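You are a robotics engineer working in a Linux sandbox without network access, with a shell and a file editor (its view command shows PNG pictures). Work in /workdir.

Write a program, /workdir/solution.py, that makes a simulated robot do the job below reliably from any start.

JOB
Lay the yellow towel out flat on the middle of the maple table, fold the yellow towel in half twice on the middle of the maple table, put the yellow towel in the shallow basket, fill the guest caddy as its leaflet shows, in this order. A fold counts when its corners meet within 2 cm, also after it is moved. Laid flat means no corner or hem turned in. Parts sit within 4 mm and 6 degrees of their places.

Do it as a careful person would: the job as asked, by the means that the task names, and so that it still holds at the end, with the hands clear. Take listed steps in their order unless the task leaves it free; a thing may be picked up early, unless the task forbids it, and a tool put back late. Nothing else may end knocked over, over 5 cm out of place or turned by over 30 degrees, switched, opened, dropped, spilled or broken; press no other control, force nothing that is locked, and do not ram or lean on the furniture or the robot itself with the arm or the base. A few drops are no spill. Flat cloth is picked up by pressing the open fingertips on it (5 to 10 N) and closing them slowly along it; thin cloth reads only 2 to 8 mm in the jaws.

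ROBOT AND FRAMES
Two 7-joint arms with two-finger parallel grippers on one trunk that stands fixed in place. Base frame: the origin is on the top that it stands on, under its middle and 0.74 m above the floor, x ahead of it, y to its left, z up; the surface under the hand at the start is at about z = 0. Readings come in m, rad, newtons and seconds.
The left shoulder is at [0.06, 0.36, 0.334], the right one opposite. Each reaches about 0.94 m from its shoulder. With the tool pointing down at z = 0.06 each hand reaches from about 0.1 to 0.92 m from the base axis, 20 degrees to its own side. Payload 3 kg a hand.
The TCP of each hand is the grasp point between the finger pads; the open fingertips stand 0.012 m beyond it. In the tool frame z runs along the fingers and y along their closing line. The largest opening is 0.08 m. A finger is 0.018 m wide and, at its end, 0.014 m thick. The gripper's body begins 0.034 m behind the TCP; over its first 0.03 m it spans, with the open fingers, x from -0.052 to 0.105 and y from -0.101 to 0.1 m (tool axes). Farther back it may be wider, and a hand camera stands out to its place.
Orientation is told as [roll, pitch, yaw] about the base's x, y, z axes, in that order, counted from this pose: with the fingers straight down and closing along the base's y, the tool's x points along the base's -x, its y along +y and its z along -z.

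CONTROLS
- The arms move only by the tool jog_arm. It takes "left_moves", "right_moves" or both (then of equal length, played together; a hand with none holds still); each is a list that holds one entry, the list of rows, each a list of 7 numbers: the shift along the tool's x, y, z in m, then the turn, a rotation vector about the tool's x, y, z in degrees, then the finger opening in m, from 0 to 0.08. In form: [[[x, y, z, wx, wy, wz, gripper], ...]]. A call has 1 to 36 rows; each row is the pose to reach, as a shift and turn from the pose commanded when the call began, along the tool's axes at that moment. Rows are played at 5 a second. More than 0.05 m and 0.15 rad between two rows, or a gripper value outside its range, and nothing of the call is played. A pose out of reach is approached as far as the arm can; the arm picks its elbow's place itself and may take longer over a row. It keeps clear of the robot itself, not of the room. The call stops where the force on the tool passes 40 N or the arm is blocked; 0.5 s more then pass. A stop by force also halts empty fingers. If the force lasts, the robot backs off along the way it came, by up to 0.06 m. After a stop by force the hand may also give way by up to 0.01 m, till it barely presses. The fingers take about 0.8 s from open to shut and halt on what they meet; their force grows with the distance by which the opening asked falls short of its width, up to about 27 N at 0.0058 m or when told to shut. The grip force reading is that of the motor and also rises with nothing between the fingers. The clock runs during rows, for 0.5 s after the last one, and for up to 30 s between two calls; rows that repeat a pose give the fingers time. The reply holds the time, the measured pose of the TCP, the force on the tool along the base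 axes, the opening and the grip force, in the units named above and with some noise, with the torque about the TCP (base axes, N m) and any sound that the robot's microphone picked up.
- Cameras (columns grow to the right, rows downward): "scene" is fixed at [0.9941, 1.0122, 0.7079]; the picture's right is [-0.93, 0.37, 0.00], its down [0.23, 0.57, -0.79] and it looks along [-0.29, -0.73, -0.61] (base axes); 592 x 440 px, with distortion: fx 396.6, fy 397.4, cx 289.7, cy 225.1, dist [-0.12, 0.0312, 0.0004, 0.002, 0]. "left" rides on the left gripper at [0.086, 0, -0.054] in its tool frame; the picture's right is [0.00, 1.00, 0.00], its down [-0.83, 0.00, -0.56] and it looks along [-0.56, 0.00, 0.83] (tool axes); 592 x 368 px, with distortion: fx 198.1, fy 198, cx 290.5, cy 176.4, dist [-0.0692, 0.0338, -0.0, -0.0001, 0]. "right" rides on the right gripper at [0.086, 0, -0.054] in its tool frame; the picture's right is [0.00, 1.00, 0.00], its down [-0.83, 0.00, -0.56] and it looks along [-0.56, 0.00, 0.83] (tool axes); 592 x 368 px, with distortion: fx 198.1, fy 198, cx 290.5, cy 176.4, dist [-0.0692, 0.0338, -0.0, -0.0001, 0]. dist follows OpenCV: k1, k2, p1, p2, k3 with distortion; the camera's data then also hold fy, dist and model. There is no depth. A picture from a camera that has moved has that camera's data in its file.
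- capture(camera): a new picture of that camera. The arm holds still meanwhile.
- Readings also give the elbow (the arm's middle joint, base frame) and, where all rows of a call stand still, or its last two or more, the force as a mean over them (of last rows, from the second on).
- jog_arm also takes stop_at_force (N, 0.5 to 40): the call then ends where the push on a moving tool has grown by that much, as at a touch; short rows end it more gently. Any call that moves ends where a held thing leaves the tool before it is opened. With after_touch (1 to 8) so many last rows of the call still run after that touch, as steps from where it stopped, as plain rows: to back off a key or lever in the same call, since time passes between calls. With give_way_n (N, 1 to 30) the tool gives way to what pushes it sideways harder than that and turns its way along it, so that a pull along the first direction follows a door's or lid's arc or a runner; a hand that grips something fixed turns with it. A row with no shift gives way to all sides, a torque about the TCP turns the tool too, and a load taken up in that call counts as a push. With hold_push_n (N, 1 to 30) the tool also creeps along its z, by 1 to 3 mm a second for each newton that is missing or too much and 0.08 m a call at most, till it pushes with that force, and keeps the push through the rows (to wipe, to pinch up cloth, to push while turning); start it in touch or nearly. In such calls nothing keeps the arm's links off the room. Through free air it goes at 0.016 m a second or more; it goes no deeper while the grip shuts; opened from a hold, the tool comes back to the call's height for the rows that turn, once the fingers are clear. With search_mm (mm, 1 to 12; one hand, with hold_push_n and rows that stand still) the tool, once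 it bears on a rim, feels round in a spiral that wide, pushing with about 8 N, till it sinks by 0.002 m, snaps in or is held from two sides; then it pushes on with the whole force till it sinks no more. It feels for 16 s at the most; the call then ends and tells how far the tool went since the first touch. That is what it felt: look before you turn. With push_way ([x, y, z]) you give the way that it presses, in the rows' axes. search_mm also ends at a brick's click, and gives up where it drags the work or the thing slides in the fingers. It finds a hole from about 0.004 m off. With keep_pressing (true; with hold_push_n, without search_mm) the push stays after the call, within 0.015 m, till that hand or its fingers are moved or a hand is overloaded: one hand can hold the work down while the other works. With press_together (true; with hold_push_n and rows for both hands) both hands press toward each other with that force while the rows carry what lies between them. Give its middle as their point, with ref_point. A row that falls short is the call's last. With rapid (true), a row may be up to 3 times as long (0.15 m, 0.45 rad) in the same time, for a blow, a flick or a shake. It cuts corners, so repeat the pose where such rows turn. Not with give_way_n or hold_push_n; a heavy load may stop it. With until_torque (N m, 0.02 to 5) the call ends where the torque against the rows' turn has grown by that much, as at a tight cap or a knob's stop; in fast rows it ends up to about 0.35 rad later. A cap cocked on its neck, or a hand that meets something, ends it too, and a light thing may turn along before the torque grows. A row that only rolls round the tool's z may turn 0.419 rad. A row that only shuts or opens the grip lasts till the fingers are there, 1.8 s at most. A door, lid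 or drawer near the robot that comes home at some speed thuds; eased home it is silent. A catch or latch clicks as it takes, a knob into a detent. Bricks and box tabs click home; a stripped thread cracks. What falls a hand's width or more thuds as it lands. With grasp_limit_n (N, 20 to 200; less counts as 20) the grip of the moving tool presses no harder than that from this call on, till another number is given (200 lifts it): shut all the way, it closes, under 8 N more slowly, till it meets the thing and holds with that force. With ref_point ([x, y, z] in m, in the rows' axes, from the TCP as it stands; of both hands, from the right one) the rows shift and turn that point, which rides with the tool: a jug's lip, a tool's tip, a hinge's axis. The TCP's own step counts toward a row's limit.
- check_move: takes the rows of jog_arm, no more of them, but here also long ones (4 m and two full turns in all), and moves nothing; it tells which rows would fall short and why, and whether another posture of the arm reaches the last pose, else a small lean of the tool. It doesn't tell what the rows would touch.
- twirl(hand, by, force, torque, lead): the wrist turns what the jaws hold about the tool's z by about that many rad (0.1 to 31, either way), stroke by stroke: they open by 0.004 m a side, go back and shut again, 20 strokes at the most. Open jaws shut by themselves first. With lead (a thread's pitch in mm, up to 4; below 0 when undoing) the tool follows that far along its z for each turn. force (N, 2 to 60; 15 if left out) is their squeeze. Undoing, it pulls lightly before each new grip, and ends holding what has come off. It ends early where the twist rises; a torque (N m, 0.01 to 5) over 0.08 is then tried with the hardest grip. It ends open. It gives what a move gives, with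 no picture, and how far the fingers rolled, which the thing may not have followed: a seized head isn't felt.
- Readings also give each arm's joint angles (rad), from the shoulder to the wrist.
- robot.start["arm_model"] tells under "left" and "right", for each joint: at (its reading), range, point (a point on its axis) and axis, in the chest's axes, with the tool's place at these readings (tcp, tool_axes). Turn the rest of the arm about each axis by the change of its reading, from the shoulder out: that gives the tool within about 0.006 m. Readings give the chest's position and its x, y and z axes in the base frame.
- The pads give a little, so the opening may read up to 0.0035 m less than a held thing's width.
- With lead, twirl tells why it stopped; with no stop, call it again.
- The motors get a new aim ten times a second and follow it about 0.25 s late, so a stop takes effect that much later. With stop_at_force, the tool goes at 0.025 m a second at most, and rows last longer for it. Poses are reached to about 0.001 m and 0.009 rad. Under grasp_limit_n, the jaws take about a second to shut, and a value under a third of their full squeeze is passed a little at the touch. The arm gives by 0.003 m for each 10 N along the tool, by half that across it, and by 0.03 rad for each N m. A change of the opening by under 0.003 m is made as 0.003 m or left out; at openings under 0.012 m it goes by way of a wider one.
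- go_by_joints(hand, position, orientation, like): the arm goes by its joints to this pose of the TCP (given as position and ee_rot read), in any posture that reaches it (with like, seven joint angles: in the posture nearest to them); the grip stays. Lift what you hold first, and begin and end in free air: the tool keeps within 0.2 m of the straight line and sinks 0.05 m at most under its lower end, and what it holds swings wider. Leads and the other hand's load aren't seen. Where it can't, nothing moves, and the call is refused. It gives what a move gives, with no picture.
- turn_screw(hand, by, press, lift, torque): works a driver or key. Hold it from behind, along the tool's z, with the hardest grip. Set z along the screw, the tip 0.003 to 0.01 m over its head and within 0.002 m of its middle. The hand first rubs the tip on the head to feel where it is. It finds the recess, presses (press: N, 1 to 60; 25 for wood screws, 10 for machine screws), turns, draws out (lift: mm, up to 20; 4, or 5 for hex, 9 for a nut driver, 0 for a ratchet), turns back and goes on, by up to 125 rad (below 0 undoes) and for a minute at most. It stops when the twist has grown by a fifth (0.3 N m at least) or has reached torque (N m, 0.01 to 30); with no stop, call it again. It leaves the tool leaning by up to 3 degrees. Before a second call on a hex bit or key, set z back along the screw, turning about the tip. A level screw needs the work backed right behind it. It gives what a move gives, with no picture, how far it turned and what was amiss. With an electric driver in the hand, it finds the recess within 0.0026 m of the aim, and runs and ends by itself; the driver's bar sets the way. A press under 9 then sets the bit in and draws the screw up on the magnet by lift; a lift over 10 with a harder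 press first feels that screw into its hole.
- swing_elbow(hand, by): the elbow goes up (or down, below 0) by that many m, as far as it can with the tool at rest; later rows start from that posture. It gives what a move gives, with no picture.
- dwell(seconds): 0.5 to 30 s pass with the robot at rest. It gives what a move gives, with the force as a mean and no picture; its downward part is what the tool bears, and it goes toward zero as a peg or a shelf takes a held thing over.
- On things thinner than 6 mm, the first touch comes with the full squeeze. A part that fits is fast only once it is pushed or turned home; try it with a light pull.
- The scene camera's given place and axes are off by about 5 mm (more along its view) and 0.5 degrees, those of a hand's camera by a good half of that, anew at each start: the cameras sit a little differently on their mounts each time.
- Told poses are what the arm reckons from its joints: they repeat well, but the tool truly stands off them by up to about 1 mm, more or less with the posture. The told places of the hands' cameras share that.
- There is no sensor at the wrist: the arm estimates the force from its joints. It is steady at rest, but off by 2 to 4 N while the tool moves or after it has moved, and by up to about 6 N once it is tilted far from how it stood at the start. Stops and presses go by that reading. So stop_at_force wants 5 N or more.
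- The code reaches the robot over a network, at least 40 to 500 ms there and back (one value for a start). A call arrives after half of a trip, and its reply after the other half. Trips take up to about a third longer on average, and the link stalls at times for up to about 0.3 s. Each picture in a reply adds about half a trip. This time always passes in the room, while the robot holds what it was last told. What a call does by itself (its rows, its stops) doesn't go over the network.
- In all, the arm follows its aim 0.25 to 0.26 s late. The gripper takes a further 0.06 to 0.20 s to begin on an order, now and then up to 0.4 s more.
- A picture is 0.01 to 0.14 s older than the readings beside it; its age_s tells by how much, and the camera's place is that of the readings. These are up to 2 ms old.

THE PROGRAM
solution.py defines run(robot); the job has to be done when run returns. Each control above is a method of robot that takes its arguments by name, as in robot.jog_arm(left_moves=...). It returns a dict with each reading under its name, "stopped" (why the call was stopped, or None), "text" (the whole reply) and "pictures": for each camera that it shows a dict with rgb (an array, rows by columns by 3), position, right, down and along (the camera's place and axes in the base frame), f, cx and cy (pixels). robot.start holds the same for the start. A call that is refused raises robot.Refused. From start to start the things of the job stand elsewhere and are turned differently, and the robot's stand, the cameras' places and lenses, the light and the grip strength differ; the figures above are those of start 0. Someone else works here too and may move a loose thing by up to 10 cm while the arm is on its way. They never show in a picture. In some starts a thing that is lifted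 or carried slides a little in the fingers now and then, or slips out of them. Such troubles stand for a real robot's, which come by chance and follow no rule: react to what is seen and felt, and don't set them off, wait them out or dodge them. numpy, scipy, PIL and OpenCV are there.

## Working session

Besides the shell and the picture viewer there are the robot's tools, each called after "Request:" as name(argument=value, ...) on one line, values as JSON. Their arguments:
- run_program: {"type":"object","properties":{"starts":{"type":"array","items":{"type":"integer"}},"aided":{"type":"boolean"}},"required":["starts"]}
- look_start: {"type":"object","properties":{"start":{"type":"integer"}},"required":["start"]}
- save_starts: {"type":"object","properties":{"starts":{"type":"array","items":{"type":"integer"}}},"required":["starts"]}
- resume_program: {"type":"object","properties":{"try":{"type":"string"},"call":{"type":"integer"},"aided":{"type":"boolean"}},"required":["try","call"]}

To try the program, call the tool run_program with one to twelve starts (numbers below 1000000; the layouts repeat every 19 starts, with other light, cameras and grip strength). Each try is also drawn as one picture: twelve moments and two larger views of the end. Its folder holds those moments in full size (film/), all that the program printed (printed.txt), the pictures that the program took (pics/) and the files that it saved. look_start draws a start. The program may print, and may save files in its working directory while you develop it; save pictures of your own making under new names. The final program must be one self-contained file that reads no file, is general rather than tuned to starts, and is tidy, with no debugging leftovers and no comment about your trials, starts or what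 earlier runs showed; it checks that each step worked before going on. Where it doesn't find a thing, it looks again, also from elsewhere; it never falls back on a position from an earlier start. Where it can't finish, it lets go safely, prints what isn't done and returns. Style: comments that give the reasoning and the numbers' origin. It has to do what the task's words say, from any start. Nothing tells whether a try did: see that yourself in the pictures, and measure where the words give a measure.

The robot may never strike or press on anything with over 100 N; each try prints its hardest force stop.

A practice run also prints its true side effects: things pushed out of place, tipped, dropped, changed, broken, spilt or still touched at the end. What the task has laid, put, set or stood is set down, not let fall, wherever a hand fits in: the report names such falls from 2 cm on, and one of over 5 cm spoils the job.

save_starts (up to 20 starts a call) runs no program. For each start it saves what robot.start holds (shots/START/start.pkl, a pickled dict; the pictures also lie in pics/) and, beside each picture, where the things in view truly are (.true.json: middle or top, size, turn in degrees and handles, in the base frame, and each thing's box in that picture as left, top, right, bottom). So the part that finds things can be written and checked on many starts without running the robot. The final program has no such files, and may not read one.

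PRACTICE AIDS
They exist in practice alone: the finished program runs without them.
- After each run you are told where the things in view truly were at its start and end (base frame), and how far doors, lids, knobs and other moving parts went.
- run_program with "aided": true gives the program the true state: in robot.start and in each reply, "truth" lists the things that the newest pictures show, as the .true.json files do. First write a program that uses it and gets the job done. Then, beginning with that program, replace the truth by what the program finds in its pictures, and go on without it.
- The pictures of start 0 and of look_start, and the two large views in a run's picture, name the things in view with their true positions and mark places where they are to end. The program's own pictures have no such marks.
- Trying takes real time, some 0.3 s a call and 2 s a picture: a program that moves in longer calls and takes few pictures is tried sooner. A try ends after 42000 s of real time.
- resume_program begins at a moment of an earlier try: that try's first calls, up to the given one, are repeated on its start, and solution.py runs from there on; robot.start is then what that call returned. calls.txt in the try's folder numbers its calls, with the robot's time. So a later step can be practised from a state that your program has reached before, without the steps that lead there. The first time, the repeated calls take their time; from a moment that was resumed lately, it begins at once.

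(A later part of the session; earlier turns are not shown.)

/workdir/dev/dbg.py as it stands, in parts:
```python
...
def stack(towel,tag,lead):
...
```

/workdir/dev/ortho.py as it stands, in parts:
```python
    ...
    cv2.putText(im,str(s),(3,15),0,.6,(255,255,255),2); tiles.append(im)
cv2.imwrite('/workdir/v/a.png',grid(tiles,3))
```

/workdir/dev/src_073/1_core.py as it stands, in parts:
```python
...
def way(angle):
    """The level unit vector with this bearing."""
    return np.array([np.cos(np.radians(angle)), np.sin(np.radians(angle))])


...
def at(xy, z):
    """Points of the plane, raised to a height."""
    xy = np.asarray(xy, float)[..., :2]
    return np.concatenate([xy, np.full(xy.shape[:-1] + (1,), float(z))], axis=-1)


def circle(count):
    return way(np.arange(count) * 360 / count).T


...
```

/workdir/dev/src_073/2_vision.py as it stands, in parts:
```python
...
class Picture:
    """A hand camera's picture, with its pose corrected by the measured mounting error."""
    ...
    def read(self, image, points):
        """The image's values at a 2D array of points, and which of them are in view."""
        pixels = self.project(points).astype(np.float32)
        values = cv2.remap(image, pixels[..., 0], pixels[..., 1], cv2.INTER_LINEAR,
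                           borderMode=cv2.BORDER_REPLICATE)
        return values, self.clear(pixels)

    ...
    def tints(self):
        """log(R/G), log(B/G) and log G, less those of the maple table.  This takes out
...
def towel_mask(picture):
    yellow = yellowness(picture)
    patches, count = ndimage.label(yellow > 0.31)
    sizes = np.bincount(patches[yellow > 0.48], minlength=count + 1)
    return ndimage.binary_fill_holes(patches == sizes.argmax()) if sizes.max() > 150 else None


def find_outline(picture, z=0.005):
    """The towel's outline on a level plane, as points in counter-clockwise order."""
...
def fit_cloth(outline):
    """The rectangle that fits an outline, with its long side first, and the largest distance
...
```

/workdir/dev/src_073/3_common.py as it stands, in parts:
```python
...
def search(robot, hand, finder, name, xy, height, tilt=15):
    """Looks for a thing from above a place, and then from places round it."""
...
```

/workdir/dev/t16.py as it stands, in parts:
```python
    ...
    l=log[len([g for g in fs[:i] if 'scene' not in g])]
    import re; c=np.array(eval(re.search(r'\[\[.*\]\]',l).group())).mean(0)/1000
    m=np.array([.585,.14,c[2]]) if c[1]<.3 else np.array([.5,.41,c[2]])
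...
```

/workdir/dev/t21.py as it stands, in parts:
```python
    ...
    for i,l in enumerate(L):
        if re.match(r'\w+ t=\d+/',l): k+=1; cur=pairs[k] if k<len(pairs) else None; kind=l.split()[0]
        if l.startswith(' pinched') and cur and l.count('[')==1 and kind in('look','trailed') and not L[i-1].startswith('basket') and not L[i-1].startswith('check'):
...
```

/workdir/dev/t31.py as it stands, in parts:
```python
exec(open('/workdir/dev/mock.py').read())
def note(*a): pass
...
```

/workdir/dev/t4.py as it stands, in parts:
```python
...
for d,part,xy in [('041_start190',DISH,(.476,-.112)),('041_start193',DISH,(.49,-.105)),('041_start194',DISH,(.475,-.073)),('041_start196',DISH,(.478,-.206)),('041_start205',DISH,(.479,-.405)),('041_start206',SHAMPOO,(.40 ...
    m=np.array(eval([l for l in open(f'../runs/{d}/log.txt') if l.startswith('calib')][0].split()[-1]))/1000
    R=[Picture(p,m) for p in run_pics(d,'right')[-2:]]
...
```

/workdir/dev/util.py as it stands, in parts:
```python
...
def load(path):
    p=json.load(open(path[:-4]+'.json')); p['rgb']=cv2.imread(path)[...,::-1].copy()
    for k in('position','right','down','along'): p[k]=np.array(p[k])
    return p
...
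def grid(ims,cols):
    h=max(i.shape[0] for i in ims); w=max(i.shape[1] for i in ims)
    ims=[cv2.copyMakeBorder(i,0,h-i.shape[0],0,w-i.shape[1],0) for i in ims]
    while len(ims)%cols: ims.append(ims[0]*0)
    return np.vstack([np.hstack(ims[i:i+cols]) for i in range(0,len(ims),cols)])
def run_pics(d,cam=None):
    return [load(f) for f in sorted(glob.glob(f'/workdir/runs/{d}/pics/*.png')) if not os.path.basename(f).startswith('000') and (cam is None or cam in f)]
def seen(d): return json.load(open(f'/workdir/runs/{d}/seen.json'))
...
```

```bash
cd /workdir; cat dev/mock.py | head -40; cat > dev/t33.py <<'E'
exec(open('/workdir/dev/mock.py').read())
import re,pickle
def note(*a): pass
# pairs of pictures before each 'smooth' line, with true corners
items=[]
for d in sorted(glob.glob('/workdir/runs/07[123]_*')):
    pics=sorted(glob.glob(d+'/pics/*.png'),key=lambda p:int(os.path.basename(p).split('_')[0]))[3:]
    L=[l for l in open(d+'/log.txt') if 'merit' not in l]
    # index of scene captures: one for each report and each S line
    scenes=[i for i,p in enumerate(pics) if 'scene' in p]
    k=-1; looks=[]; last=None
    for i,l in enumerate(L):
        if re.match(r'\w+ t=\d+/',l) or l.startswith('S '):
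            k+=1
            if l.startswith('look') and k<len(scenes): looks.append((pics[scenes[k]-1],l))
        if l.startswith('smooth'):
            m=re.search(r'\[\[.*\]\]',looks[-1][1])
            if not m: continue
            C=np.array(eval(m.group()))/1000
            if last is not None and np.abs(C-last).max()<.006: continue
            last=C; items.append((d[-4:],looks[-2][0],looks[-1][0],C,l.strip()))
pickle.dump(items,open('/workdir/dev/stowed.pkl','wb')); print(len(items))
tiles=[]
for name,a,b,C,l in items:
  for f in (a,b):
    if 'left' not in f: continue
    P=Picture(load(f),np.zeros(6)); H=.07; res=H/85; c=C[:,:2].mean(0)
    U,V=np.meshgrid(np.arange(-H,H,res),np.arange(-H,H,res))
    im=P.read(P.rgb[...,::-1].copy(),at(c+np.stack([V,U],-1),.028))[0].copy()
    im=cv2.convertScaleAbs(im,alpha=200/np.percentile(im[...,1],95))
    for n,q in enumerate(C[np.argsort(C[:,2])]): cv2.circle(im,tuple(((q[:2]-c)[::-1]/res+85).astype(int).tolist()),1,[(255,0,0),(0,160,0),(0,0,255),(0,0,0)][n],-1)
    cv2.putText(im,'%s %d'%(name,1000*np.linalg.norm(C[:,None,:2]-C[:,:2],axis=-1).max()),(1,12),0,.42,(255,255,255),1); tiles.append(im[:170,:170])
cv2.imwrite('/workdir/v/a.png',grid(tiles,8))
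E
python3 dev/t33.py
```

```text
import sys,glob,time,pickle,os
exec(open('/workdir/dev/util.py').read())
for f in sorted(glob.glob('/workdir/src/*.py')): exec(open(f).read())
def report(*a): pass
class Mock:
    class Refused(Exception): pass
    def __init__(s,pics):
        s.start=pickle.load(open('/workdir/shots/0/start.pkl','rb')); s.start.pop('truth',None); s.now=dict(s.start); s.pics=pics; s.k=0; s.w=.005; s.R=None
    def jog_arm(s,**kw):
        now=dict(s.now); now['stopped']=None; now['text']=''
        for h in HANDS:
            if h+'_moves' not in kw: continue
            p=np.array(now[h+'_position']); R=Rotation.from_euler('xyz',now[h+'_ee_rot']).as_matrix()@TOOL_DOWN; lp,lR=p,R
            for r in kw[h+'_moves'][0]:
                q=p+R@r[:3]; Q=R@Rotation.from_rotvec(r[3:6],degrees=True).as_matrix()
                a=Rotation.from_matrix(lR.T@Q).as_rotvec()
                if np.linalg.norm(q-lp)>.05 or np.linalg.norm(a)>(.419 if np.linalg.norm(a[:2])<1e-4 and np.linalg.norm(q-lp)<1e-5 else .15): print('ROW TOO LONG')
                lp,lR=q,Q
                st=s.R.arm[h].stretch(q,Q)
                if st>.70: print('stretch',h,q.round(3),round(st,3))
                j=s.R.arm[h].posture(q,Q)
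                if j is None: print('no posture',h,q.round(3),Rotation.from_matrix(Q@TOOL_DOWN).as_euler('xyz',degrees=True).round())
                else:
                    if abs(j[6]-now[h+'_joint angles'][6])>1: print('WRIST JUMP',h,q.round(3))
                    now[h+'_joint angles']=j.tolist()
            now[h+'_position']=q.tolist(); now[h+'_ee_rot']=Rotation.from_matrix(Q@TOOL_DOWN).as_euler('xyz').tolist(); now[h+'_grip_width']=max(r[6],s.w,.009)
            n=len(kw[h+'_moves'][0])
        now['time']+=n*.2+.8; s.now=now; return now
    def go_by_joints(s,hand,position,orientation,like):
        s.now=dict(s.now); s.now.update({hand+'_position':position,hand+'_ee_rot':orientation,hand+'_joint angles':like,'stopped':None}); return s.now
    def dwell(s,**k): return s.now
    def capture(s,camera):
        p=s.pics[min(s.k,len(s.pics)-1)]; s.k+=1; return {'pictures':{camera:p}}
def mock_room(robot,s):
    sys.path.insert(0,'/workdir/dev'); import lay2; t=lay2.truth(s)
    B=lambda n,half,d=0:Box(np.array(t[n]['centre'][:2]),t[n]['yaw']+d,np.array(half))
    r=Room.__new__(Room); r.robot=robot; r.y_mid=t['middle of the maple table']['top'][1]; r.edge=.74
    r.tray=B('gray toiletry tray',(.11,.075)); r.caddy=B('bamboo guest caddy',CADDY_HALF); r.homes={"basket":B("shallow basket",BASKET_HALF,-90)}
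    r.basket=Box(np.array([.28,r.y_mid+.3]),90,np.array(BASKET_HALF))
    m=r.caddy.corners()[:,1].max()
29
```

View /workdir/v/a.png

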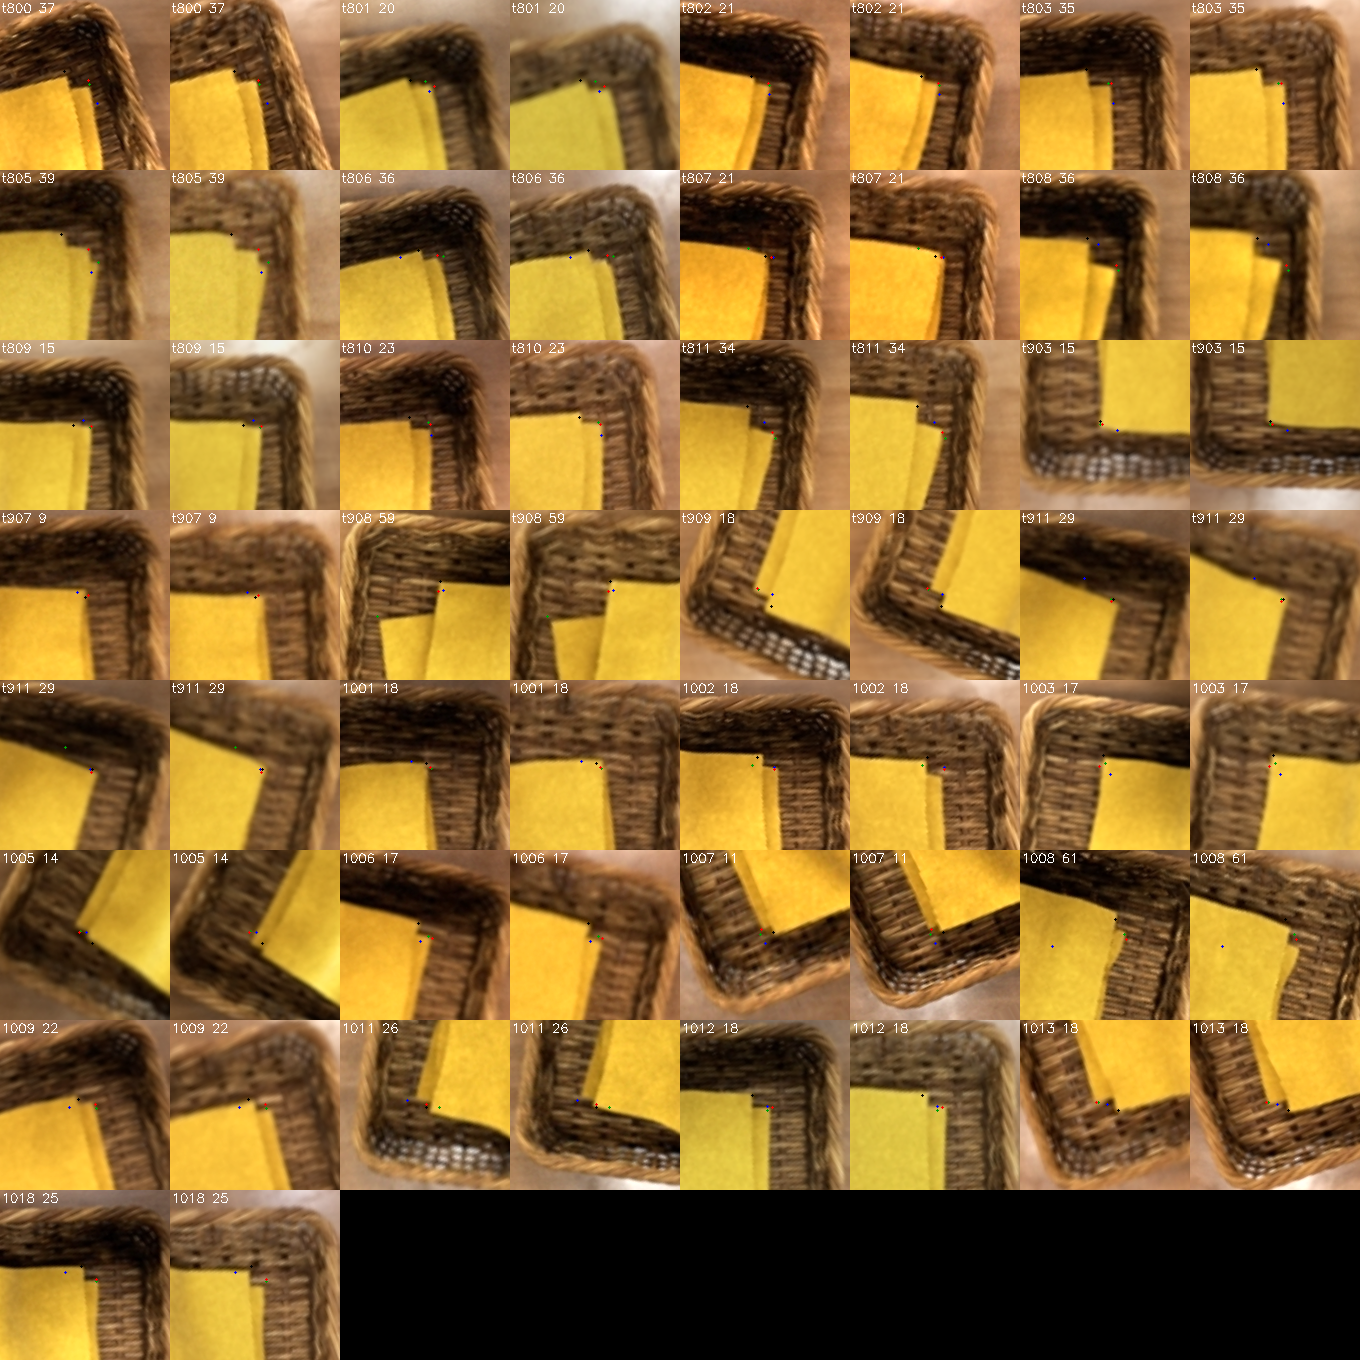

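```bash
cd /workdir; ls -la dev/m_* dev/stow_table.txt | awk '{print $5,$9}' | tr '\n' ' '; head -c 1500 dev/stow_table.txt; grep -h "^S " runs/072_start911/log.txt runs/072_start908/log.txt | cut -c1-150
```

```text
1679 dev/m_c.py 220 dev/m_caddy.py 4081 dev/m_f2_head.txt 5537 dev/m_fold.py 617 dev/m_jam.py 73 dev/m_nocaddy.py 633 dev/m_room.py 4678 dev/m_s.py 3715 dev/m_s_head.txt 358 dev/m_spread.py 6869 dev/m_stow.py 5032 dev/m_stow_head.txt 4362 dev/m_x.py 963 dev/stow_table.txt _TABLE={613.9: ('399', [0.591, 0.149], 90.3, [0.505, 0.477], 19.0, 58, 0.172, 0.744), 1715.3: ('400', [0.587, 0.234], 88.5, [0.498, 0.52], -7.0, 56, 0.2718, 0.74), 346.2: ('402', [0.59, 0.15], 90.9, [0.519, 0.529], 11.0, 58, 0.1662, 0.742), 1131.5: ('403', [0.594, 0.184], 90.09, [0.516, 0.572], -12.0, 58, 0.2224, 0.744), 1042.3: ('404', [0.589, 0.241], 90.15, [0.49, 0.578], 5.0, 58, 0.3197, 0.742), 340.4: ('405', [0.587, 0.046], 91.05, [0.527, 0.384], 19.0, 56, 0.07268, 0.742), 2084.9: ('406', [0.589, 0.178], 88.42, [0.468, 0.432], 2.0, 55, 0.1705, 0.742), 723.9: ('408', [0.592, 0.244], 90.33, [0.523, 0.563], -2.0, 58, 0.323, 0.744), 1219.2: ('408', [0.592, 0.244], 89.74, [0.523, 0.564], -2.0, 57, 0.323, 0.744), 363.4: ('412', [0.596, 0.153], 89.98, [0.548, 0.415], -3.0, 57, 0.174, 0.748), 295.5: ('414', [0.59, -0.15], 89.35, [0.499, 0.166], -9.0, -58, -0.1244, 0.742), 310.2: ('415', [0.583, 0.244], 89.61, [0.513, 0.554], -23.0, 57, 0.2719, 0.738)}
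S start out -24   0   0   1 | along  11   1  -1   5 | z   3   3   9  17 | gap 27 | in 295 143 tcp 302.6 w 40.2 46.2 open 0.27 t=297
S pinch out -25   0   0   0 | along  11   0   0   5 | z   2   3   9  21 | gap 27 | in  92  69 tcp 26.3 w 16.2 16.5 open 0.18 t=310
S hang  out  -7  -3   3  22 | along  14   1  -1   3 | z  67  53  59  65 | gap 31 | in  88  12 tcp 142.8 w 15.9 15.9 open 0.12 t=312
S down  out -22   0   0   0 | along  11   1  -1   1 | z  11  11  17  27 | gap 26 | in  92  71 tcp 41.0 w 15.9 16.2 open 0.16 t=317
S open  out -24  -1   1   3 | along  12   1  -1   1 | z  11  11  17  26 | gap 29 | in  92 100 tcp 117.5 w 79.9 79.7 open 0.21 t=322
S pat   out -26  -1   1   1 | along  11   1  -1   1 | z  12  11  17  28 | gap 29 | in  99  62 tcp 116.0 w 79.9 45.6 open 0.22 t=365
S pat   out -25  -1   1   0 | along  12   1  -1   1 | z  12  11  17  29 | gap 29 | in 100  67 tcp 115.4 w 79.9 45.6 open 0.23 t=379
S pat   out -26   0   0  -1 | along  12   1  -1   2 | z  12  11  17  29 | gap 29 | in  99  69 tcp 118.7 w 79.9 45.6 open 0.23 t=401
S pat   out -25  -1   1   0 | along  12   0   0   2 | z  12  11  17  29 | gap 28 | in  99  69 tcp 118.0 w 79.9 45.6 open 0.23 t=415
S start out -16  -2   2  -2 | along   6   0   0   8 | z   3   7  12  20 | gap 20 | in -29 139 tcp 302.5 w 40.3 46.2 open 0.26 t=331
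S pinch out -14  -1   1  -7 | along   5   1  -1   6 | z   3  10  18  30 | gap 17 | in  95  59 tcp 26.8 w 20.5 16.5 open 0.18 t=348
S hang  out   4 -10  10  18 | along -34   0   0  10 | z   7  65  70  82 | gap 46 | in  91   2 tcp 143.5 w 19.1 14.2 open 0.11 t=350
S down  out  51  -1   1  -2 | along -28   1  -1   7 | z  15  15  21  31 | gap 64 | in  97  57 tcp 39.8 w 19.1 14.2 open 0.20 t=356
S open  out  50  -2   2   1 | along -27   1  -1   8 | z  15  12  19  27 | gap 60 | in  96  85 tcp 119.3 w 79.9 79.5 open 0.25 t=362
S pat   out  52  -2   2  -2 | along -22   0   0   8 | z  15  12  19  27 | gap 61 | in 100  50 tcp 115.4 w 79.9 46.5 open 0.25 t=411
S pat   out -21   0   0   8 | along  52  -2   2  -3 | z  15  12  19  27 | gap 62 | in  30 122 tcp 115.7 w 79.9 46.5 open 0.26 t=431
S pat   out -21   0   0   8 | along  52  -2   2  -3 | z  15  12  19  28 | gap 62 | in  31 123 tcp 116.2 w 79.9 46.5 open 0.26 t=464
S pat   out -21   0   0   8 | along  52  -2   2  -3 | z  15  12  19  28 | gap 62 | in  31 123 tcp 116.6 w 79.9 46.5 open 0.26 t=482
```

```bash
cd /workdir; cat dev/m_s.py | cut -c1-240; echo ------; head -c 5000 dev/m_stow_head.txt | cut -c1-220; echo -----; cat dev/m_f2_head.txt | cut -c1-220
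```

```text
_TABLE={613.9: ('399', [0.591, 0.149], 90.3, [0.505, 0.477], 19.0, 58, 0.172, 0.744), 1715.3: ('400', [0.587, 0.234], 88.5, [0.498, 0.52], -7.0, 56, 0.2718, 0.74), 346.2: ('402', [0.59, 0.15], 90.9, [0.519, 0.529], 11.0, 58, 0.1662, 0.742),
import fcntl
def pop_variant(name):
    try:
        with open('/workdir/dev/queue_%s.txt'%name,'r+') as f:
            fcntl.flock(f,fcntl.LOCK_EX); L=f.read().splitlines()
            if len(L)>1: f.seek(0); f.truncate(); f.write('\n'.join(L[1:])+'\n')
            return L[0]
    except Exception as e:
        say('no queue',repr(e)[:80]); return 'stow(S)'
class S_: pass
def setup(link):
    robot=Robot(link); S=S_(); t=link.start['time']
    name,mid,ang,bm,ba,ends,ym,edge=_TABLE[min(_TABLE,key=lambda k:abs(k-t))]
    r=Room.__new__(Room); r.robot=robot; B=lambda m,a,h:Box(np.array(m),a,np.array(h))
    r.y_mid,r.edge=ym,edge; r.basket=B(bm,ba,BASKET_HALF); r.homes={}
    r.tray=B([.447,ym-.345],89.,[.11,.075]); r.caddy=B([.636,ym-.4],-179.,CADDY_HALF)
    S.robot,S.room,S.towel,S.name=robot,r,Towel(robot,r),name
    S.box=B(mid,nearest(ang,ends,180),[.104,.072]); S.towel.box,S.towel.ends=S.box,ends
    S.loose=-np.sign(way(S.box.angle)[1]); S.order=None; S.angle=S.box.angle
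    show(S,'start'); return S
def show(S,tag,angle=None):
    t=things(S.robot,'scene').get('yellow towel') or things(S.robot,LEFT).get('yellow towel'); C=np.array(t['own_corners'])*1000
    if S.order is None:
        o=np.argsort(C[:,2]); t,h=o[3],o[2]
        if (t-h)%2==0: h=o[1]
        S.order=[(h+2)%4,(t+2)%4,h,t]
    C=C[S.order]; m=C[1:3,:2].mean(0); a=S.angle if angle is None else angle; u=way(a); v=way(a+90)*S.loose; I=lambda a:' '.join('%d'%round(x) for x in a)
    p=S.robot.point(LEFT)*1000; S.C=C/1000
    say('%s out %s | along %s | z %s | gap %.0f | in %s tcp %.1f w %.1f'%(tag,I((C[:,:2]-m)@v),I((C[:,:2]-m)@u),I(C[:,2]),np.linalg.norm(C[:,None,:2]-C[:,:2],axis=-1).max(),I([(m-p[:2])@u,(m-p[:2])@v]),p[2],S.robot.width(LEFT)*1e3))
def grab(S,inset=.052,side=.040,kind=None,skew=0.,tilt=0.,roll=0.):
    robot,box,kind=S.robot,S.box,kind or STACK[4]; S.kind=kind
    S.spot=S.C[1:3,:2].mean(0)-inset*way(box.angle)-side*S.loose*way(box.angle+90)
    S.yaw=nearest(box.angle+90,robot.yaw(LEFT),180); S.skew=skew*S.loose
    S.towel.pinch({LEFT:Pose(at(S.spot,kind.z),pointing(S.yaw+S.skew,tilt,roll))},kind); show(S,'pinch')
    S.low,S.thick=robot.point(LEFT)[2],robot.width(LEFT)
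def unpinch(S,ahead,push=10,share=.5):
    robot=S.robot; point,axes,ahead=robot.point(LEFT),robot.axes(LEFT),at(way(ahead),0)
    robot.play({LEFT:[Pose(point,axes,0.0)]*4+[Pose(point+ahead*(grip-S.thick)*share,axes,grip) for grip in np.r_[np.linspace(S.thick+.003,S.kind.opening,9),S.kind.opening]]},hold_push_n=push)
    S.towel.lift([LEFT],.08)
def carry(S):
    robot,box,loose,yaw,spot=S.robot,S.box,S.loose,S.yaw,S.spot
    goal=S.goal=box._replace(middle=S.room.basket.middle,angle=nearest(S.room.basket.angle,180,180))
    turn=nearest(goal.angle-box.angle,0)+8*loose; low=S.low+BASKET_FLOOR
    def over(u,z,swing=0):
        ahead=np.sign(way(yaw+turn+90)@way(goal.angle))
        return robot.reach(LEFT,at(goal.place((u,loose*(.026+.2*np.clip(u-.03,-.2,0)))),z),yaw+turn+S.skew,roll=swing*ahead)
    robot.go(LEFT,Pose(at(spot,.06)),Pose(at(spot-.05*way(box.angle),.18)),step=.025); show(S,'up   ')
    robot.go(LEFT,over(-.21,.18),over(-.12,.165),step=.035)
    robot.go(LEFT,over(-.07,.135),over(-.02,.1),over(.046,.075,25),step=.018)
    robot.go(LEFT,over(.041,.058,25),over(.021,low+.004,10),over(.03,low+.002),step=.008)
    S.angle=goal.angle; show(S,'down ')
def stow(S,push=10,share=.5,**k):
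    grab(S,**k); carry(S); unpinch(S,S.goal.angle+8*S.loose+S.skew,push,share); show(S,'END  ')
def probe(S,push=10,share=.5,**k):
    grab(S,**k); unpinch(S,S.box.angle+S.skew,push,share); show(S,'undone')
def run(link):
    S=setup(link); v=pop_variant(S.name); say(S.name,v); exec(v,globals(),{'S':S})
------
def load_room(robot):
    r=Room.__new__(Room); r.robot=robot
    d=ROOMS[min(ROOMS,key=lambda k:abs(k-true_y(robot.link)))]
    for k,v in d.items(): setattr(r,k,Box(np.array(v[0]),v[1],np.array(v[2])) if isinstance(v,tuple) else np.array(v) if isinstance(v,list) else v)
    r.homes={'basket':r.basket_home}
    return r
ROOMS={-0.13: {'y_mid': -0.13202969925598784, 'basket': ([0.22170000000000004, 0.11420000000000001], 88.0, [0.153, 0.118]), 'basket_home': ([0.5098, 0.1605], -10.0, [0.153, 0.118]), 'edge': 0.74, 'fixed': [[0.191, 0.466]
-----
def load_room(robot):
    r=Room.__new__(Room); r.robot=robot; B=lambda m,a,h:Box(np.array(m),a,np.array(h))
    r.y_mid,r.edge=.272,.738; r.basket=B([.24,.613],90.,BASKET_HALF); r.homes={'basket':B([.52,.552],-25.,BASKET_HALF)}
    r.tray=B([.447,-.073],89.,[.11,.075]); r.caddy=B([.636,-.126],-179.,CADDY_HALF)
    r.fixed=np.vstack([B([.41,.92],20,[.125,.085]).outline(),robot.arm[LEFT].shoulder[:2]+.09*circle(24)])
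    return r
def corners(robot,tag):
    t=things(robot,'scene').get('yellow towel'); C=np.array(t['own_corners'])*1000
    global _ORD
    if tag=='start':
        lo,hi=[sorted([i for i in range(4) if (C[i,1]>C[:,1].mean())==s],key=lambda i:C[i,2]) for s in(False,True)]
        _ORD=[hi[1],hi[0],lo[0],lo[1]]
    C=C[_ORD]; d=np.linalg.norm(C[:,None,:2]-C[:,:2],axis=-1).max(); I=lambda a:' '.join('%d'%round(x) for x in a)
    D=C-C[1:3].mean(0) if d<90 else C
    say('%s x %s | y %s | z %s | gap %.0f w %.1f %.1f at %s'%(tag,I(D[:,0]),I(D[:,1]),I(C[:,2]),d,robot.width(LEFT)*1e3,robot.width(RIGHT)*1e3,I(C[1:3].mean(0)[:2])))
def side_view(towel):
    robot=towel.robot; x,y=towel.box.middle
    p=overhead([x,y+.215],.06,-90,-35)
    robot.travel({RIGHT:towel.aside(),LEFT:Pose(p.point+UP*.08,p.axes,WIDE)}); robot.go(LEFT,p); robot.link.capture(camera='left')
    robot.go(LEFT,Pose(p.point+UP*.1))
def start(link):
    robot=Robot(link); room=load_room(robot); towel=Towel(robot,room); corners(robot,'start')
    return robot,room,towel,Box(np.array([.617,.278]),89.6,np.array([.136,.104]))
def fold2(self,box,kind,inset=(.02,.02),bias=0.,lean=21,path=None,release=None,pinch=None,out=(.025,35)):
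    robot,edge=self.robot,self.room.edge+.008
    length,span=box.half[0],2*box.half[1]-sum(inset); angle=box.angle-90
    line=box.middle+bias*way(angle-90)+way(angle)*(inset[1]-inset[0])/2
    (pinch or self.pinch)(back_to_back(line,kind.z,span,angle,lean),kind); corners(robot,'pinch')
    high,y,near=length+.028,self.y_fold+span/2,edge-.218
    self.together([back_to_back(line,high,span,angle,lean)],step=.03)
    self.together([back_to_back(line+t*([.6,y]-line),high,span,angle+t*(90-angle),lean) for t in np.arange(1,7)/6]+[back_to_back([edge+out[0],y],high,span,roll=out[1])],rest=3)
    path=path or ((out[0],high-.08,out[1]),(-.04,.045,30),(-.1,.04,30),(-.218,.038,30))
    for seg in (path if isinstance(path,list) else [path]):
        self.together([back_to_back([edge+x,y],z,span,roll=roll) for x,z,roll in seg],step=.025)
        corners(robot,'laid')
    if release: release(self)
    self.let_go(HANDS); corners(robot,'free')
    half=np.array([box.half[1],length/2]); self.box,self.ends=Box(np.array([near-.02+half[1],y]),90,half),90-angle
    side_view(self)

def raw(robot,tag):
    t=things(robot,'scene').get('yellow towel'); say(tag,_gap(t),str((np.array(t['own_corners'])*1000).round().astype(int).tolist()).replace(' ',''))
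    return np.array(t['own_corners'])
def fold1(self,box,skew=0.,bias=0.,kind=STACK[1],path=None):
    robot,edge=self.robot,self.room.edge+.008
    length,span=box.half[0],2*box.half[1]-.04; angle=box.angle-90; lean=10
    line=box.middle+bias*way(angle-90)
    self.pinch({h:Pose(p.point,about('z',skew)@p.axes) for h,p in back_to_back(line,kind.z,span,angle,lean).items()},kind)
    high,y,near=length+.028,self.y_fold+span/2,edge-.218
    self.together([back_to_back(line,high,span,angle,lean)],step=.03)
    self.together([back_to_back(line+t*([.6,y]-line),high,span,angle+t*(90-angle),lean) for t in np.arange(1,7)/6]+[back_to_back([edge+.01,y],high,span,roll=25)],rest=3)
    raw(robot,'hang')
    path=path or ((.01,high-.09,25),(-.045,.04,20),(-.1,.032,15),(-.218,.028,10))
    self.together([back_to_back([edge+x,y],z,span,roll=roll) for x,z,roll in path],step=.025)
    raw(robot,'laid')
    self.let_go(HANDS); C=raw(robot,'free')
    self.box=Box(np.array([near-.02+length/2,y]),90,np.array([box.half[1],length/2]))
    box=self.inspect(2); corners(robot,'start'); return box
def start1(link):
    robot=Robot(link); room=load_room(robot); towel=Towel(robot,room)
    return robot,room,towel
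```

```bash
cd /workdir; cat > dev/t34.py <<'E'
exec(open('/workdir/dev/mock.py').read())
def note(*a): pass
items=pickle.load(open('/workdir/dev/stowed.pkl','rb'))
def profile(picture,box,outward,z,end):
    s,t=end*np.linspace(box.half[0]-.04,box.half[0]-.02,10),box.half[1]+np.arange(-.09,.05,.001)
    points=at(box.middle+s[:,None,None]*way(outward+90)+t[:,None]*way(outward),z)
    rims=picture.read(np.float32(towel_mask(picture)),points)[0].sum(axis=1).round().astype(int)
    light=picture.read(picture.tints(),points)[0][...,2]
    inward=np.mean([row[np.clip(rim-np.arange(60),0,len(t)-1)] for row,rim in zip(light,rims)],axis=0)
    return inward
import matplotlib; matplotlib.use('Agg'); import matplotlib.pyplot as plt
fig,ax=plt.subplots(6,5,figsize=(16,13)); ax=ax.ravel()
for k,(name,a,b,C,l) in enumerate(items):
    for f in (a,b):
        P=Picture(load(f),np.zeros(6)); z=.031; o=find_outline(P,z); box,fl=fit_cloth(o)
        c=C[:,:2].mean(0)-box.middle; outward=box.angle+90*np.sign(c@way(box.angle+90)); end=np.sign(c@way(outward+90))
        p=profile(P,box,outward,z,end); sl=ndimage.gaussian_filter1d(p,1.2,order=1); sl=sl-ndimage.median_filter(sl,15)
        ax[k].plot(sl)
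    out=C[:,:2]@way(outward)*1000; ax[k].axvline(out.max()-out[C[:,2].argmax()],c='k'); ax[k].set_ylim(-.02,.05); ax[k].set_title(name,fontsize=8); ax[k].grid()
plt.tight_layout(); plt.savefig('/workdir/v/a.png',dpi=85)
E
python3 dev/t34.py
```

```text
Traceback (most recent call last):
  File "/workdir/dev/t34.py", line 11, in <module>
    import matplotlib; matplotlib.use('Agg'); import matplotlib.pyplot as plt
    ^^^^^^^^^^^^^^^^^
ModuleNotFoundError: No module named 'matplotlib'
```

View /workdir/v/a.png

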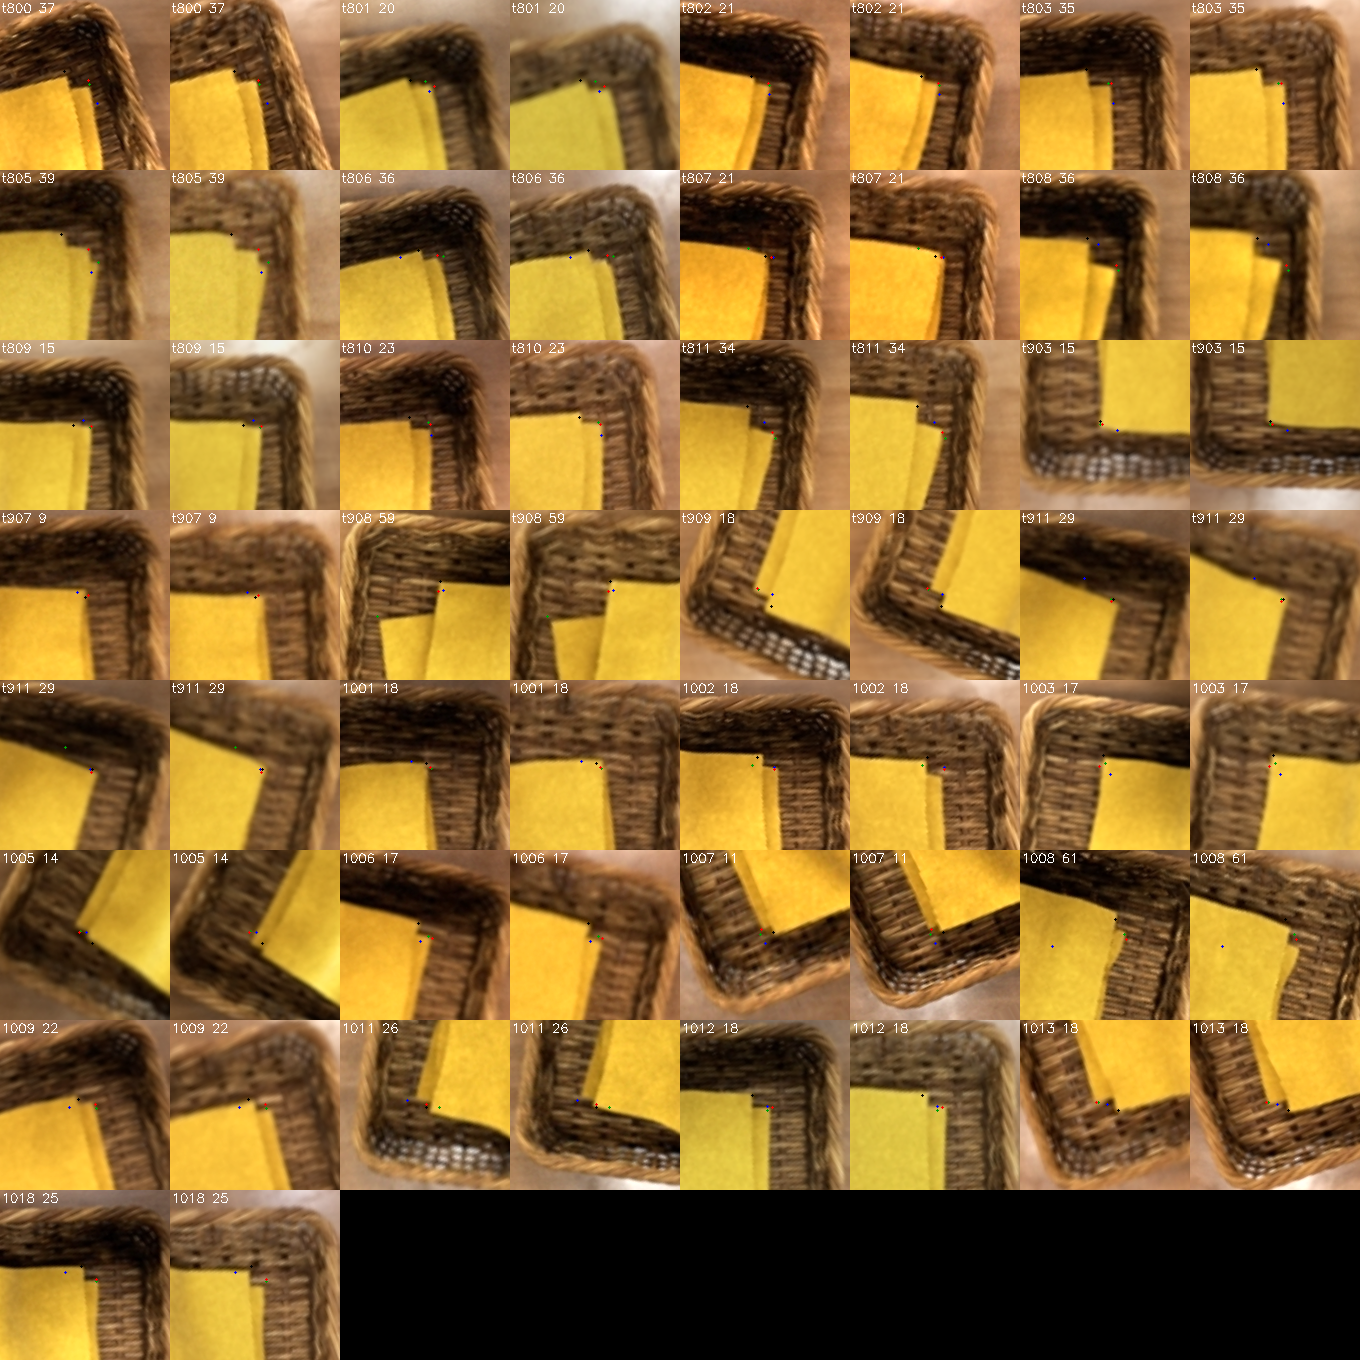

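```bash
cd /workdir; python3 - <<'E'
s=open('dev/t34.py').read()
s=s[:s.index('import matplotlib')]+'''
for k,(name,a,b,C,l) in enumerate(items):
    txt=[]
    for f in (a,b):
        P=Picture(load(f),np.zeros(6)); z=.031; o=find_outline(P,z); box,fl=fit_cloth(o)
        c=C[:,:2].mean(0)-box.middle; outward=box.angle+90*np.sign(c@way(box.angle+90)); end=np.sign(c@way(outward+90))
        p=profile(P,box,outward,z,end); sl=ndimage.gaussian_filter1d(p,1.2,order=1); sl=sl-ndimage.median_filter(sl,15)
        pk=[(i,round(sl[i]*1000)) for i in range(5,58) if sl[i]==sl[i-2:i+3].max() and sl[i]>.003]
        txt.append(' '.join('%d:%d'%q for q in pk))
    out=C[:,:2]@way(outward)*1000
    print(name,'gap %2.0f'%(1000*np.linalg.norm(C[:,None,:2]-C[:,:2],axis=-1).max()),'ledge %2.0f'%(out.max()-out[C[:,2].argmax()]),'|','%-32s| %s'%tuple(txt))
'''
open('dev/t34.py','w').write(s)
E
python3 dev/t34.py
```

```text
t800 gap 37 ledge 20 | 19:61 31:3                      | 5:116 20:35 46:4
t801 gap 21 ledge 18 | 19:22 33:3                      | 20:7 34:3
t802 gap 21 ledge 17 | 16:43                           | 17:27 47:4
t803 gap 36 ledge 20 | 20:30 51:4                      | 21:13
t805 gap 39 ledge 29 | 26:13                           | 26:5 37:3
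t806 gap 36 ledge 19 | 17:43 28:4 41:3                 | 18:23 29:4
t807 gap 21 ledge  6 | 49:9                            | 50:7
t808 gap 37 ledge 27 | 5:67 27:32                      | 28:21
t809 gap 15 ledge 15 | 17:26 43:3                      | 18:17
t810 gap 23 ledge 17 | 18:26 48:3                      | 18:12
t811 gap 35 ledge 25 | 5:62 25:16                      | 25:16
t903 gap 16 ledge  0 |                                 | 
t907 gap  9 ledge  3 | 22:3                            | 24:3
t908 gap 60 ledge 52 | 12:10 28:7 46:20                | 5:68 25:7 44:8
t909 gap 19 ledge 16 | 19:23                           | 18:26 32:4
t911 gap 29 ledge  0 | 31:5                            | 30:3
t911 gap 29 ledge  0 | 5:56                            | 5:54 30:3
1001 gap 18 ledge  4 | 20:5 31:5                       | 
1002 gap 18 ledge 14 | 17:44                           | 17:27
1003 gap 17 ledge  2 | 41:3                            | 5:62
1005 gap 14 ledge 14 | 19:20 47:4                      | 18:22 44:3
1006 gap 17 ledge 14 | 5:57 16:15 29:5                 | 5:63 17:14 30:4
1007 gap 11 ledge 11 | 5:57 15:14 51:4                 | 14:28 27:4 40:3
1008 gap 61 ledge 12 | 13:22 26:3 36:5                 | 14:11 27:3 38:4
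1009 gap 22 ledge 12 | 17:26 30:3 43:3                 | 17:24
1011 gap 27 ledge 16 | 17:42 44:5                      | 15:52
1012 gap 19 ledge 16 | 18:25                           | 19:13
1013 gap 19 ledge 16 | 19:13 42:4                      | 18:30 31:6
1018 gap 26 ledge 12 | 14:26 27:6                      | 14:16 28:3
```

```bash
cd /workdir; python3 - <<'E'
import glob,re,os
n=0;ev=0
for f in sorted(glob.glob('runs/*/log.txt')):
    L=[l for l in open(f) if 'merit' not in l]
    c=[i for i,l in enumerate(L) if l.startswith('calibrated')]
    if not c: continue
    n+=1; T=L[c[0]:]; seated=sum(' seated' in l for l in T); grips=sum(' grip ' in l for l in T)
    tr=[(i,l) for i,l in enumerate(T) if l.startswith('Trouble') or ' T trouble' in l]
    if tr:
        print(f[5:-8],'grips',grips,'seated',seated)
        for i,l in tr[:4]:
            part=[m for m in T[:i] if ' grip ' in m]
            print('     ',part[-1].split(' grip')[0] if part else '',l.strip()[:150])
print(n)
E
ls runs | wc -l; grep -l "left the tool" runs/0[0-4]*/printed.txt | wc -l
```

```text
043_start192 grips 9 seated 7
      dish Trouble: stopped in row 4 (right hand): the held thing left the tool; the commanded pose is now the measured one.
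      dish T trouble t=142 [2.0,2.6,-111.1] [0.487, -0.006, 0.015] [0.004, 0.026] 0
      dish Trouble: the dish did not go down into its seat.
      dish T trouble t=181 [0.4,0.2,-14.6] [0.487, -0.004, 0.019] [0.007, 0.03] 1
043_start214 grips 8 seated 7
      dish Trouble: the dish did not go down into its seat.
      dish T trouble t=163 [-0.6,1.8,-14.5] [0.473, 0.04, 0.019] [0.003, 0.035] 8
043_start300 grips 8 seated 7
      cup Trouble: the cup did not go down into its seat.
      cup T trouble t=204 [-0.5,-0.2,-17.5] [0.499, -0.534, 0.039] [0.004, 0.074] 0
043_start301 grips 8 seated 7
      candle Trouble: the candle did not go down into its seat.
      candle T trouble t=126 [1.7,-0.4,-15.5] [0.409, -0.094, 0.025] [0.004, 0.046] 0
043_start302 grips 12 seated 7
      dish Trouble: the dish did not go down into its seat.
      dish T trouble t=142 [1.2,-1.4,-14.8] [0.492, -0.111, 0.015] [0.004, 0.026] 0
      dish Trouble: the dish did not go down into its seat.
      dish T trouble t=183 [1.8,-1.8,-14.6] [0.493, -0.112, 0.015] [0.004, 0.026] 0
058_start399 grips 11 seated 7
      shampoo Trouble: the shampoo did not go down into its seat.
      shampoo T trouble t=704 [0.4,-0.3,-19.3] [0.407, -0.098, 0.043] [0.004, 0.082] 0
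      body wash Trouble: stopped in row 4 (right hand): the held thing left the tool; the commanded pose is now the measured one.
      body wash T trouble t=753 [1.3,-0.5,-101.1] [0.407, -0.148, 0.043] [0.004, 0.082] 0
058_start403 grips 9 seated 7
      lotion Trouble: the lotion did not go down into its seat.
      lotion T trouble t=1274 [-0.1,-0.7,-15.3] [0.422, -0.222, 0.043] [0.004, 0.082] 0
      soap Trouble: stopped in row 4 (right hand): the held thing left the tool; the commanded pose is now the measured one.
      soap T trouble t=1375 [-20.3,15.0,-108.4] [0.466, -0.124, 0.015] [0.004, 0.026] 0
058_start404 grips 9 seated 7
      shampoo Trouble: the shampoo did not go down into its seat.
      shampoo T trouble t=1200 [-2.4,-2.4,-16.3] [0.402, 0.048, 0.043] [0.004, 0.082] 0
      body wash Trouble: stopped in row 4 (left hand): the held thing left the tool; the commanded pose is now the measured one.
      body wash T trouble t=1265 [-0.3,-0.6,-107.9] [0.405, -0.001, 0.043] [0.004, 0.082] 0
058_start406 grips 9 seated 7
      shampoo Trouble: the shampoo did not go down into its seat.
      shampoo T trouble t=2183 [0.1,-0.6,-17.5] [0.408, -0.092, 0.043] [0.004, 0.082] 0
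      shampoo Trouble: stopped in row 4 (right hand): the held thing left the tool; the commanded pose is now the measured one.
      shampoo T trouble t=2209 [-0.5,-1.2,-108.9] [0.407, -0.093, 0.043] [0.004, 0.082] 0
058_start408 grips 8 seated 7
      soap Trouble: the soap did not go down into its seat.
      soap T trouble t=1511 [-0.2,-1.3,-15.6] [0.485, -0.021, 0.015] [0.004, 0.026] 0
058_start412 grips 9 seated 7
      lotion Trouble: stopped in row 4 (right hand): the held thing left the tool; the commanded pose is now the measured one.
      lotion T trouble t=513 [1.4,1.6,-108.2] [0.408, -0.246, 0.043] [0.004, 0.082] 0
      dish Trouble: stopped in row 4 (right hand): the held thing left the tool; the commanded pose is now the measured one.
      dish T trouble t=598 [1.0,1.0,-108.4] [0.478, -0.104, 0.015] [0.004, 0.026] 0
058_start414 grips 6 seated 0
      shampoo Trouble: the right hand cannot reach [ 0.36 -0.36  0.14].
      shampoo T trouble t=359 [-50.0,71.0,-146.8] [0.408, -0.402, 0.043] [0.004, 0.082] 0
      shampoo Trouble: the right hand cannot reach [ 0.36 -0.36  0.14].
      shampoo T trouble t=372 [-48.4,72.2,-147.1] [0.408, -0.402, 0.043] [0.004, 0.082] 0
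058_start415 grips 8 seated 7
      dish Trouble: the dish did not go down into its seat.
      dish T trouble t=494 [1.7,-1.5,-19.8] [0.48, -0.007, 0.015] [0.004, 0.026] 0
059_start505 grips 9 seated 7
      body wash Trouble: the body wash did not go down into its seat.
      body wash T trouble t=515 [-0.3,-0.7,-15.6] [0.408, -0.062, 0.043] [0.004, 0.082] 0
      dish Trouble: the dish did not go down into its seat.
      dish T trouble t=630 [0.5,-1.1,-14.7] [0.474, -0.019, 0.015] [0.004, 0.026] 0
059_start508 grips 4 seated 3
      candle Trouble: the candle did not go down into its seat.
      candle T trouble t=991 [-0.1,0.2,-19.4] [0.415, -0.118, 0.025] [0.004, 0.046] 0
059_start510 grips 11 seated 7
      shampoo Trouble: the shampoo did not go down into its seat.
      shampoo T trouble t=564 [-0.3,0.6,-22.4] [0.407, 0.009, 0.043] [0.004, 0.082] 0
      candle Trouble: the candle did not go down into its seat.
      candle T trouble t=673 [-0.9,0.5,-20.1] [0.409, -0.094, 0.025] [0.004, 0.046] 0
067_start603 grips 6 seated 4
      lotion Trouble: the lotion did not go down into its seat.
      lotion T trouble t=433 [0.2,1.3,-16.4] [0.418, -0.17, 0.043] [0.004, 0.082] 0
      dish Trouble: stopped in row 4 (right hand): the held thing left the tool; the commanded pose is now the measured one.
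      dish T trouble t=507 [77.5,-3.9,-104.3] [0.72, -0.088, 0.022] [-0.005, 0.05] 153
067_start607 grips 8 seated 7
      cup Trouble: the cup did not go down into its seat.
      cup T trouble t=596 [0.1,0.6,-16.7] [0.478, -0.236, 0.039] [0.004, 0.074] 0
071_start805 grips 8 seated 7
      cup Trouble: stopped in row 4 (right hand): the held thing left the tool; the commanded pose is now the measured one.
      cup T trouble t=624 [11.9,-3.7,-113.3] [0.49, -0.241, 0.039] [0.004, 0.074] 0
071_start806 grips 12 seated 6
      cup Trouble: stopped in row 3 (right hand): the held thing left the tool; the commanded pose is now the measured one.
      cup T trouble t=545 [3.3,62.9,-127.2] [0.575, -0.123, 0.025] [-0.009, 0.06] 90
      cup Trouble: the cup does not stand where it should.
      cup T trouble t=564 [-45.2,34.5,-101.0] [0.575, -0.123, 0.025] [-0.009, 0.06] 90
071_start809 grips 8 seated 7
      cup Trouble: the cup did not go down into its seat.
      cup T trouble t=611 [1.3,0.2,-17.2] [0.487, -0.149, 0.039] [0.004, 0.074] 0
071_start810 grips 11 seated 7
      body wash Trouble: stopped in row 4 (right hand): the held thing left the tool; the commanded pose is now the measured one.
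      body wash T trouble t=517 [1.2,1.5,-100.6] [0.402, -0.146, 0.043] [0.004, 0.082] 0
      body wash Trouble: stopped in row 4 (right hand): the held thing left the tool; the commanded pose is now the measured one.
      body wash T trouble t=538 [-0.1,1.8,-100.3] [0.402, -0.145, 0.043] [0.004, 0.082] 0
073_start1009 grips 5 seated 0
      shampoo Trouble: stopped in row 5 (right hand): the held thing left the tool; the commanded pose is now the measured one.
      shampoo T trouble t=659 [12.1,67.9,-137.5] [0.65, 0.053, 0.015] [-0.001, 0.031] 90
      shampoo Trouble: the shampoo does not stand where it should.
      shampoo T trouble t=682 [-20.7,62.0,-108.9] [0.65, 0.052, 0.015] [-0.001, 0.031] 90
60
193
11
```

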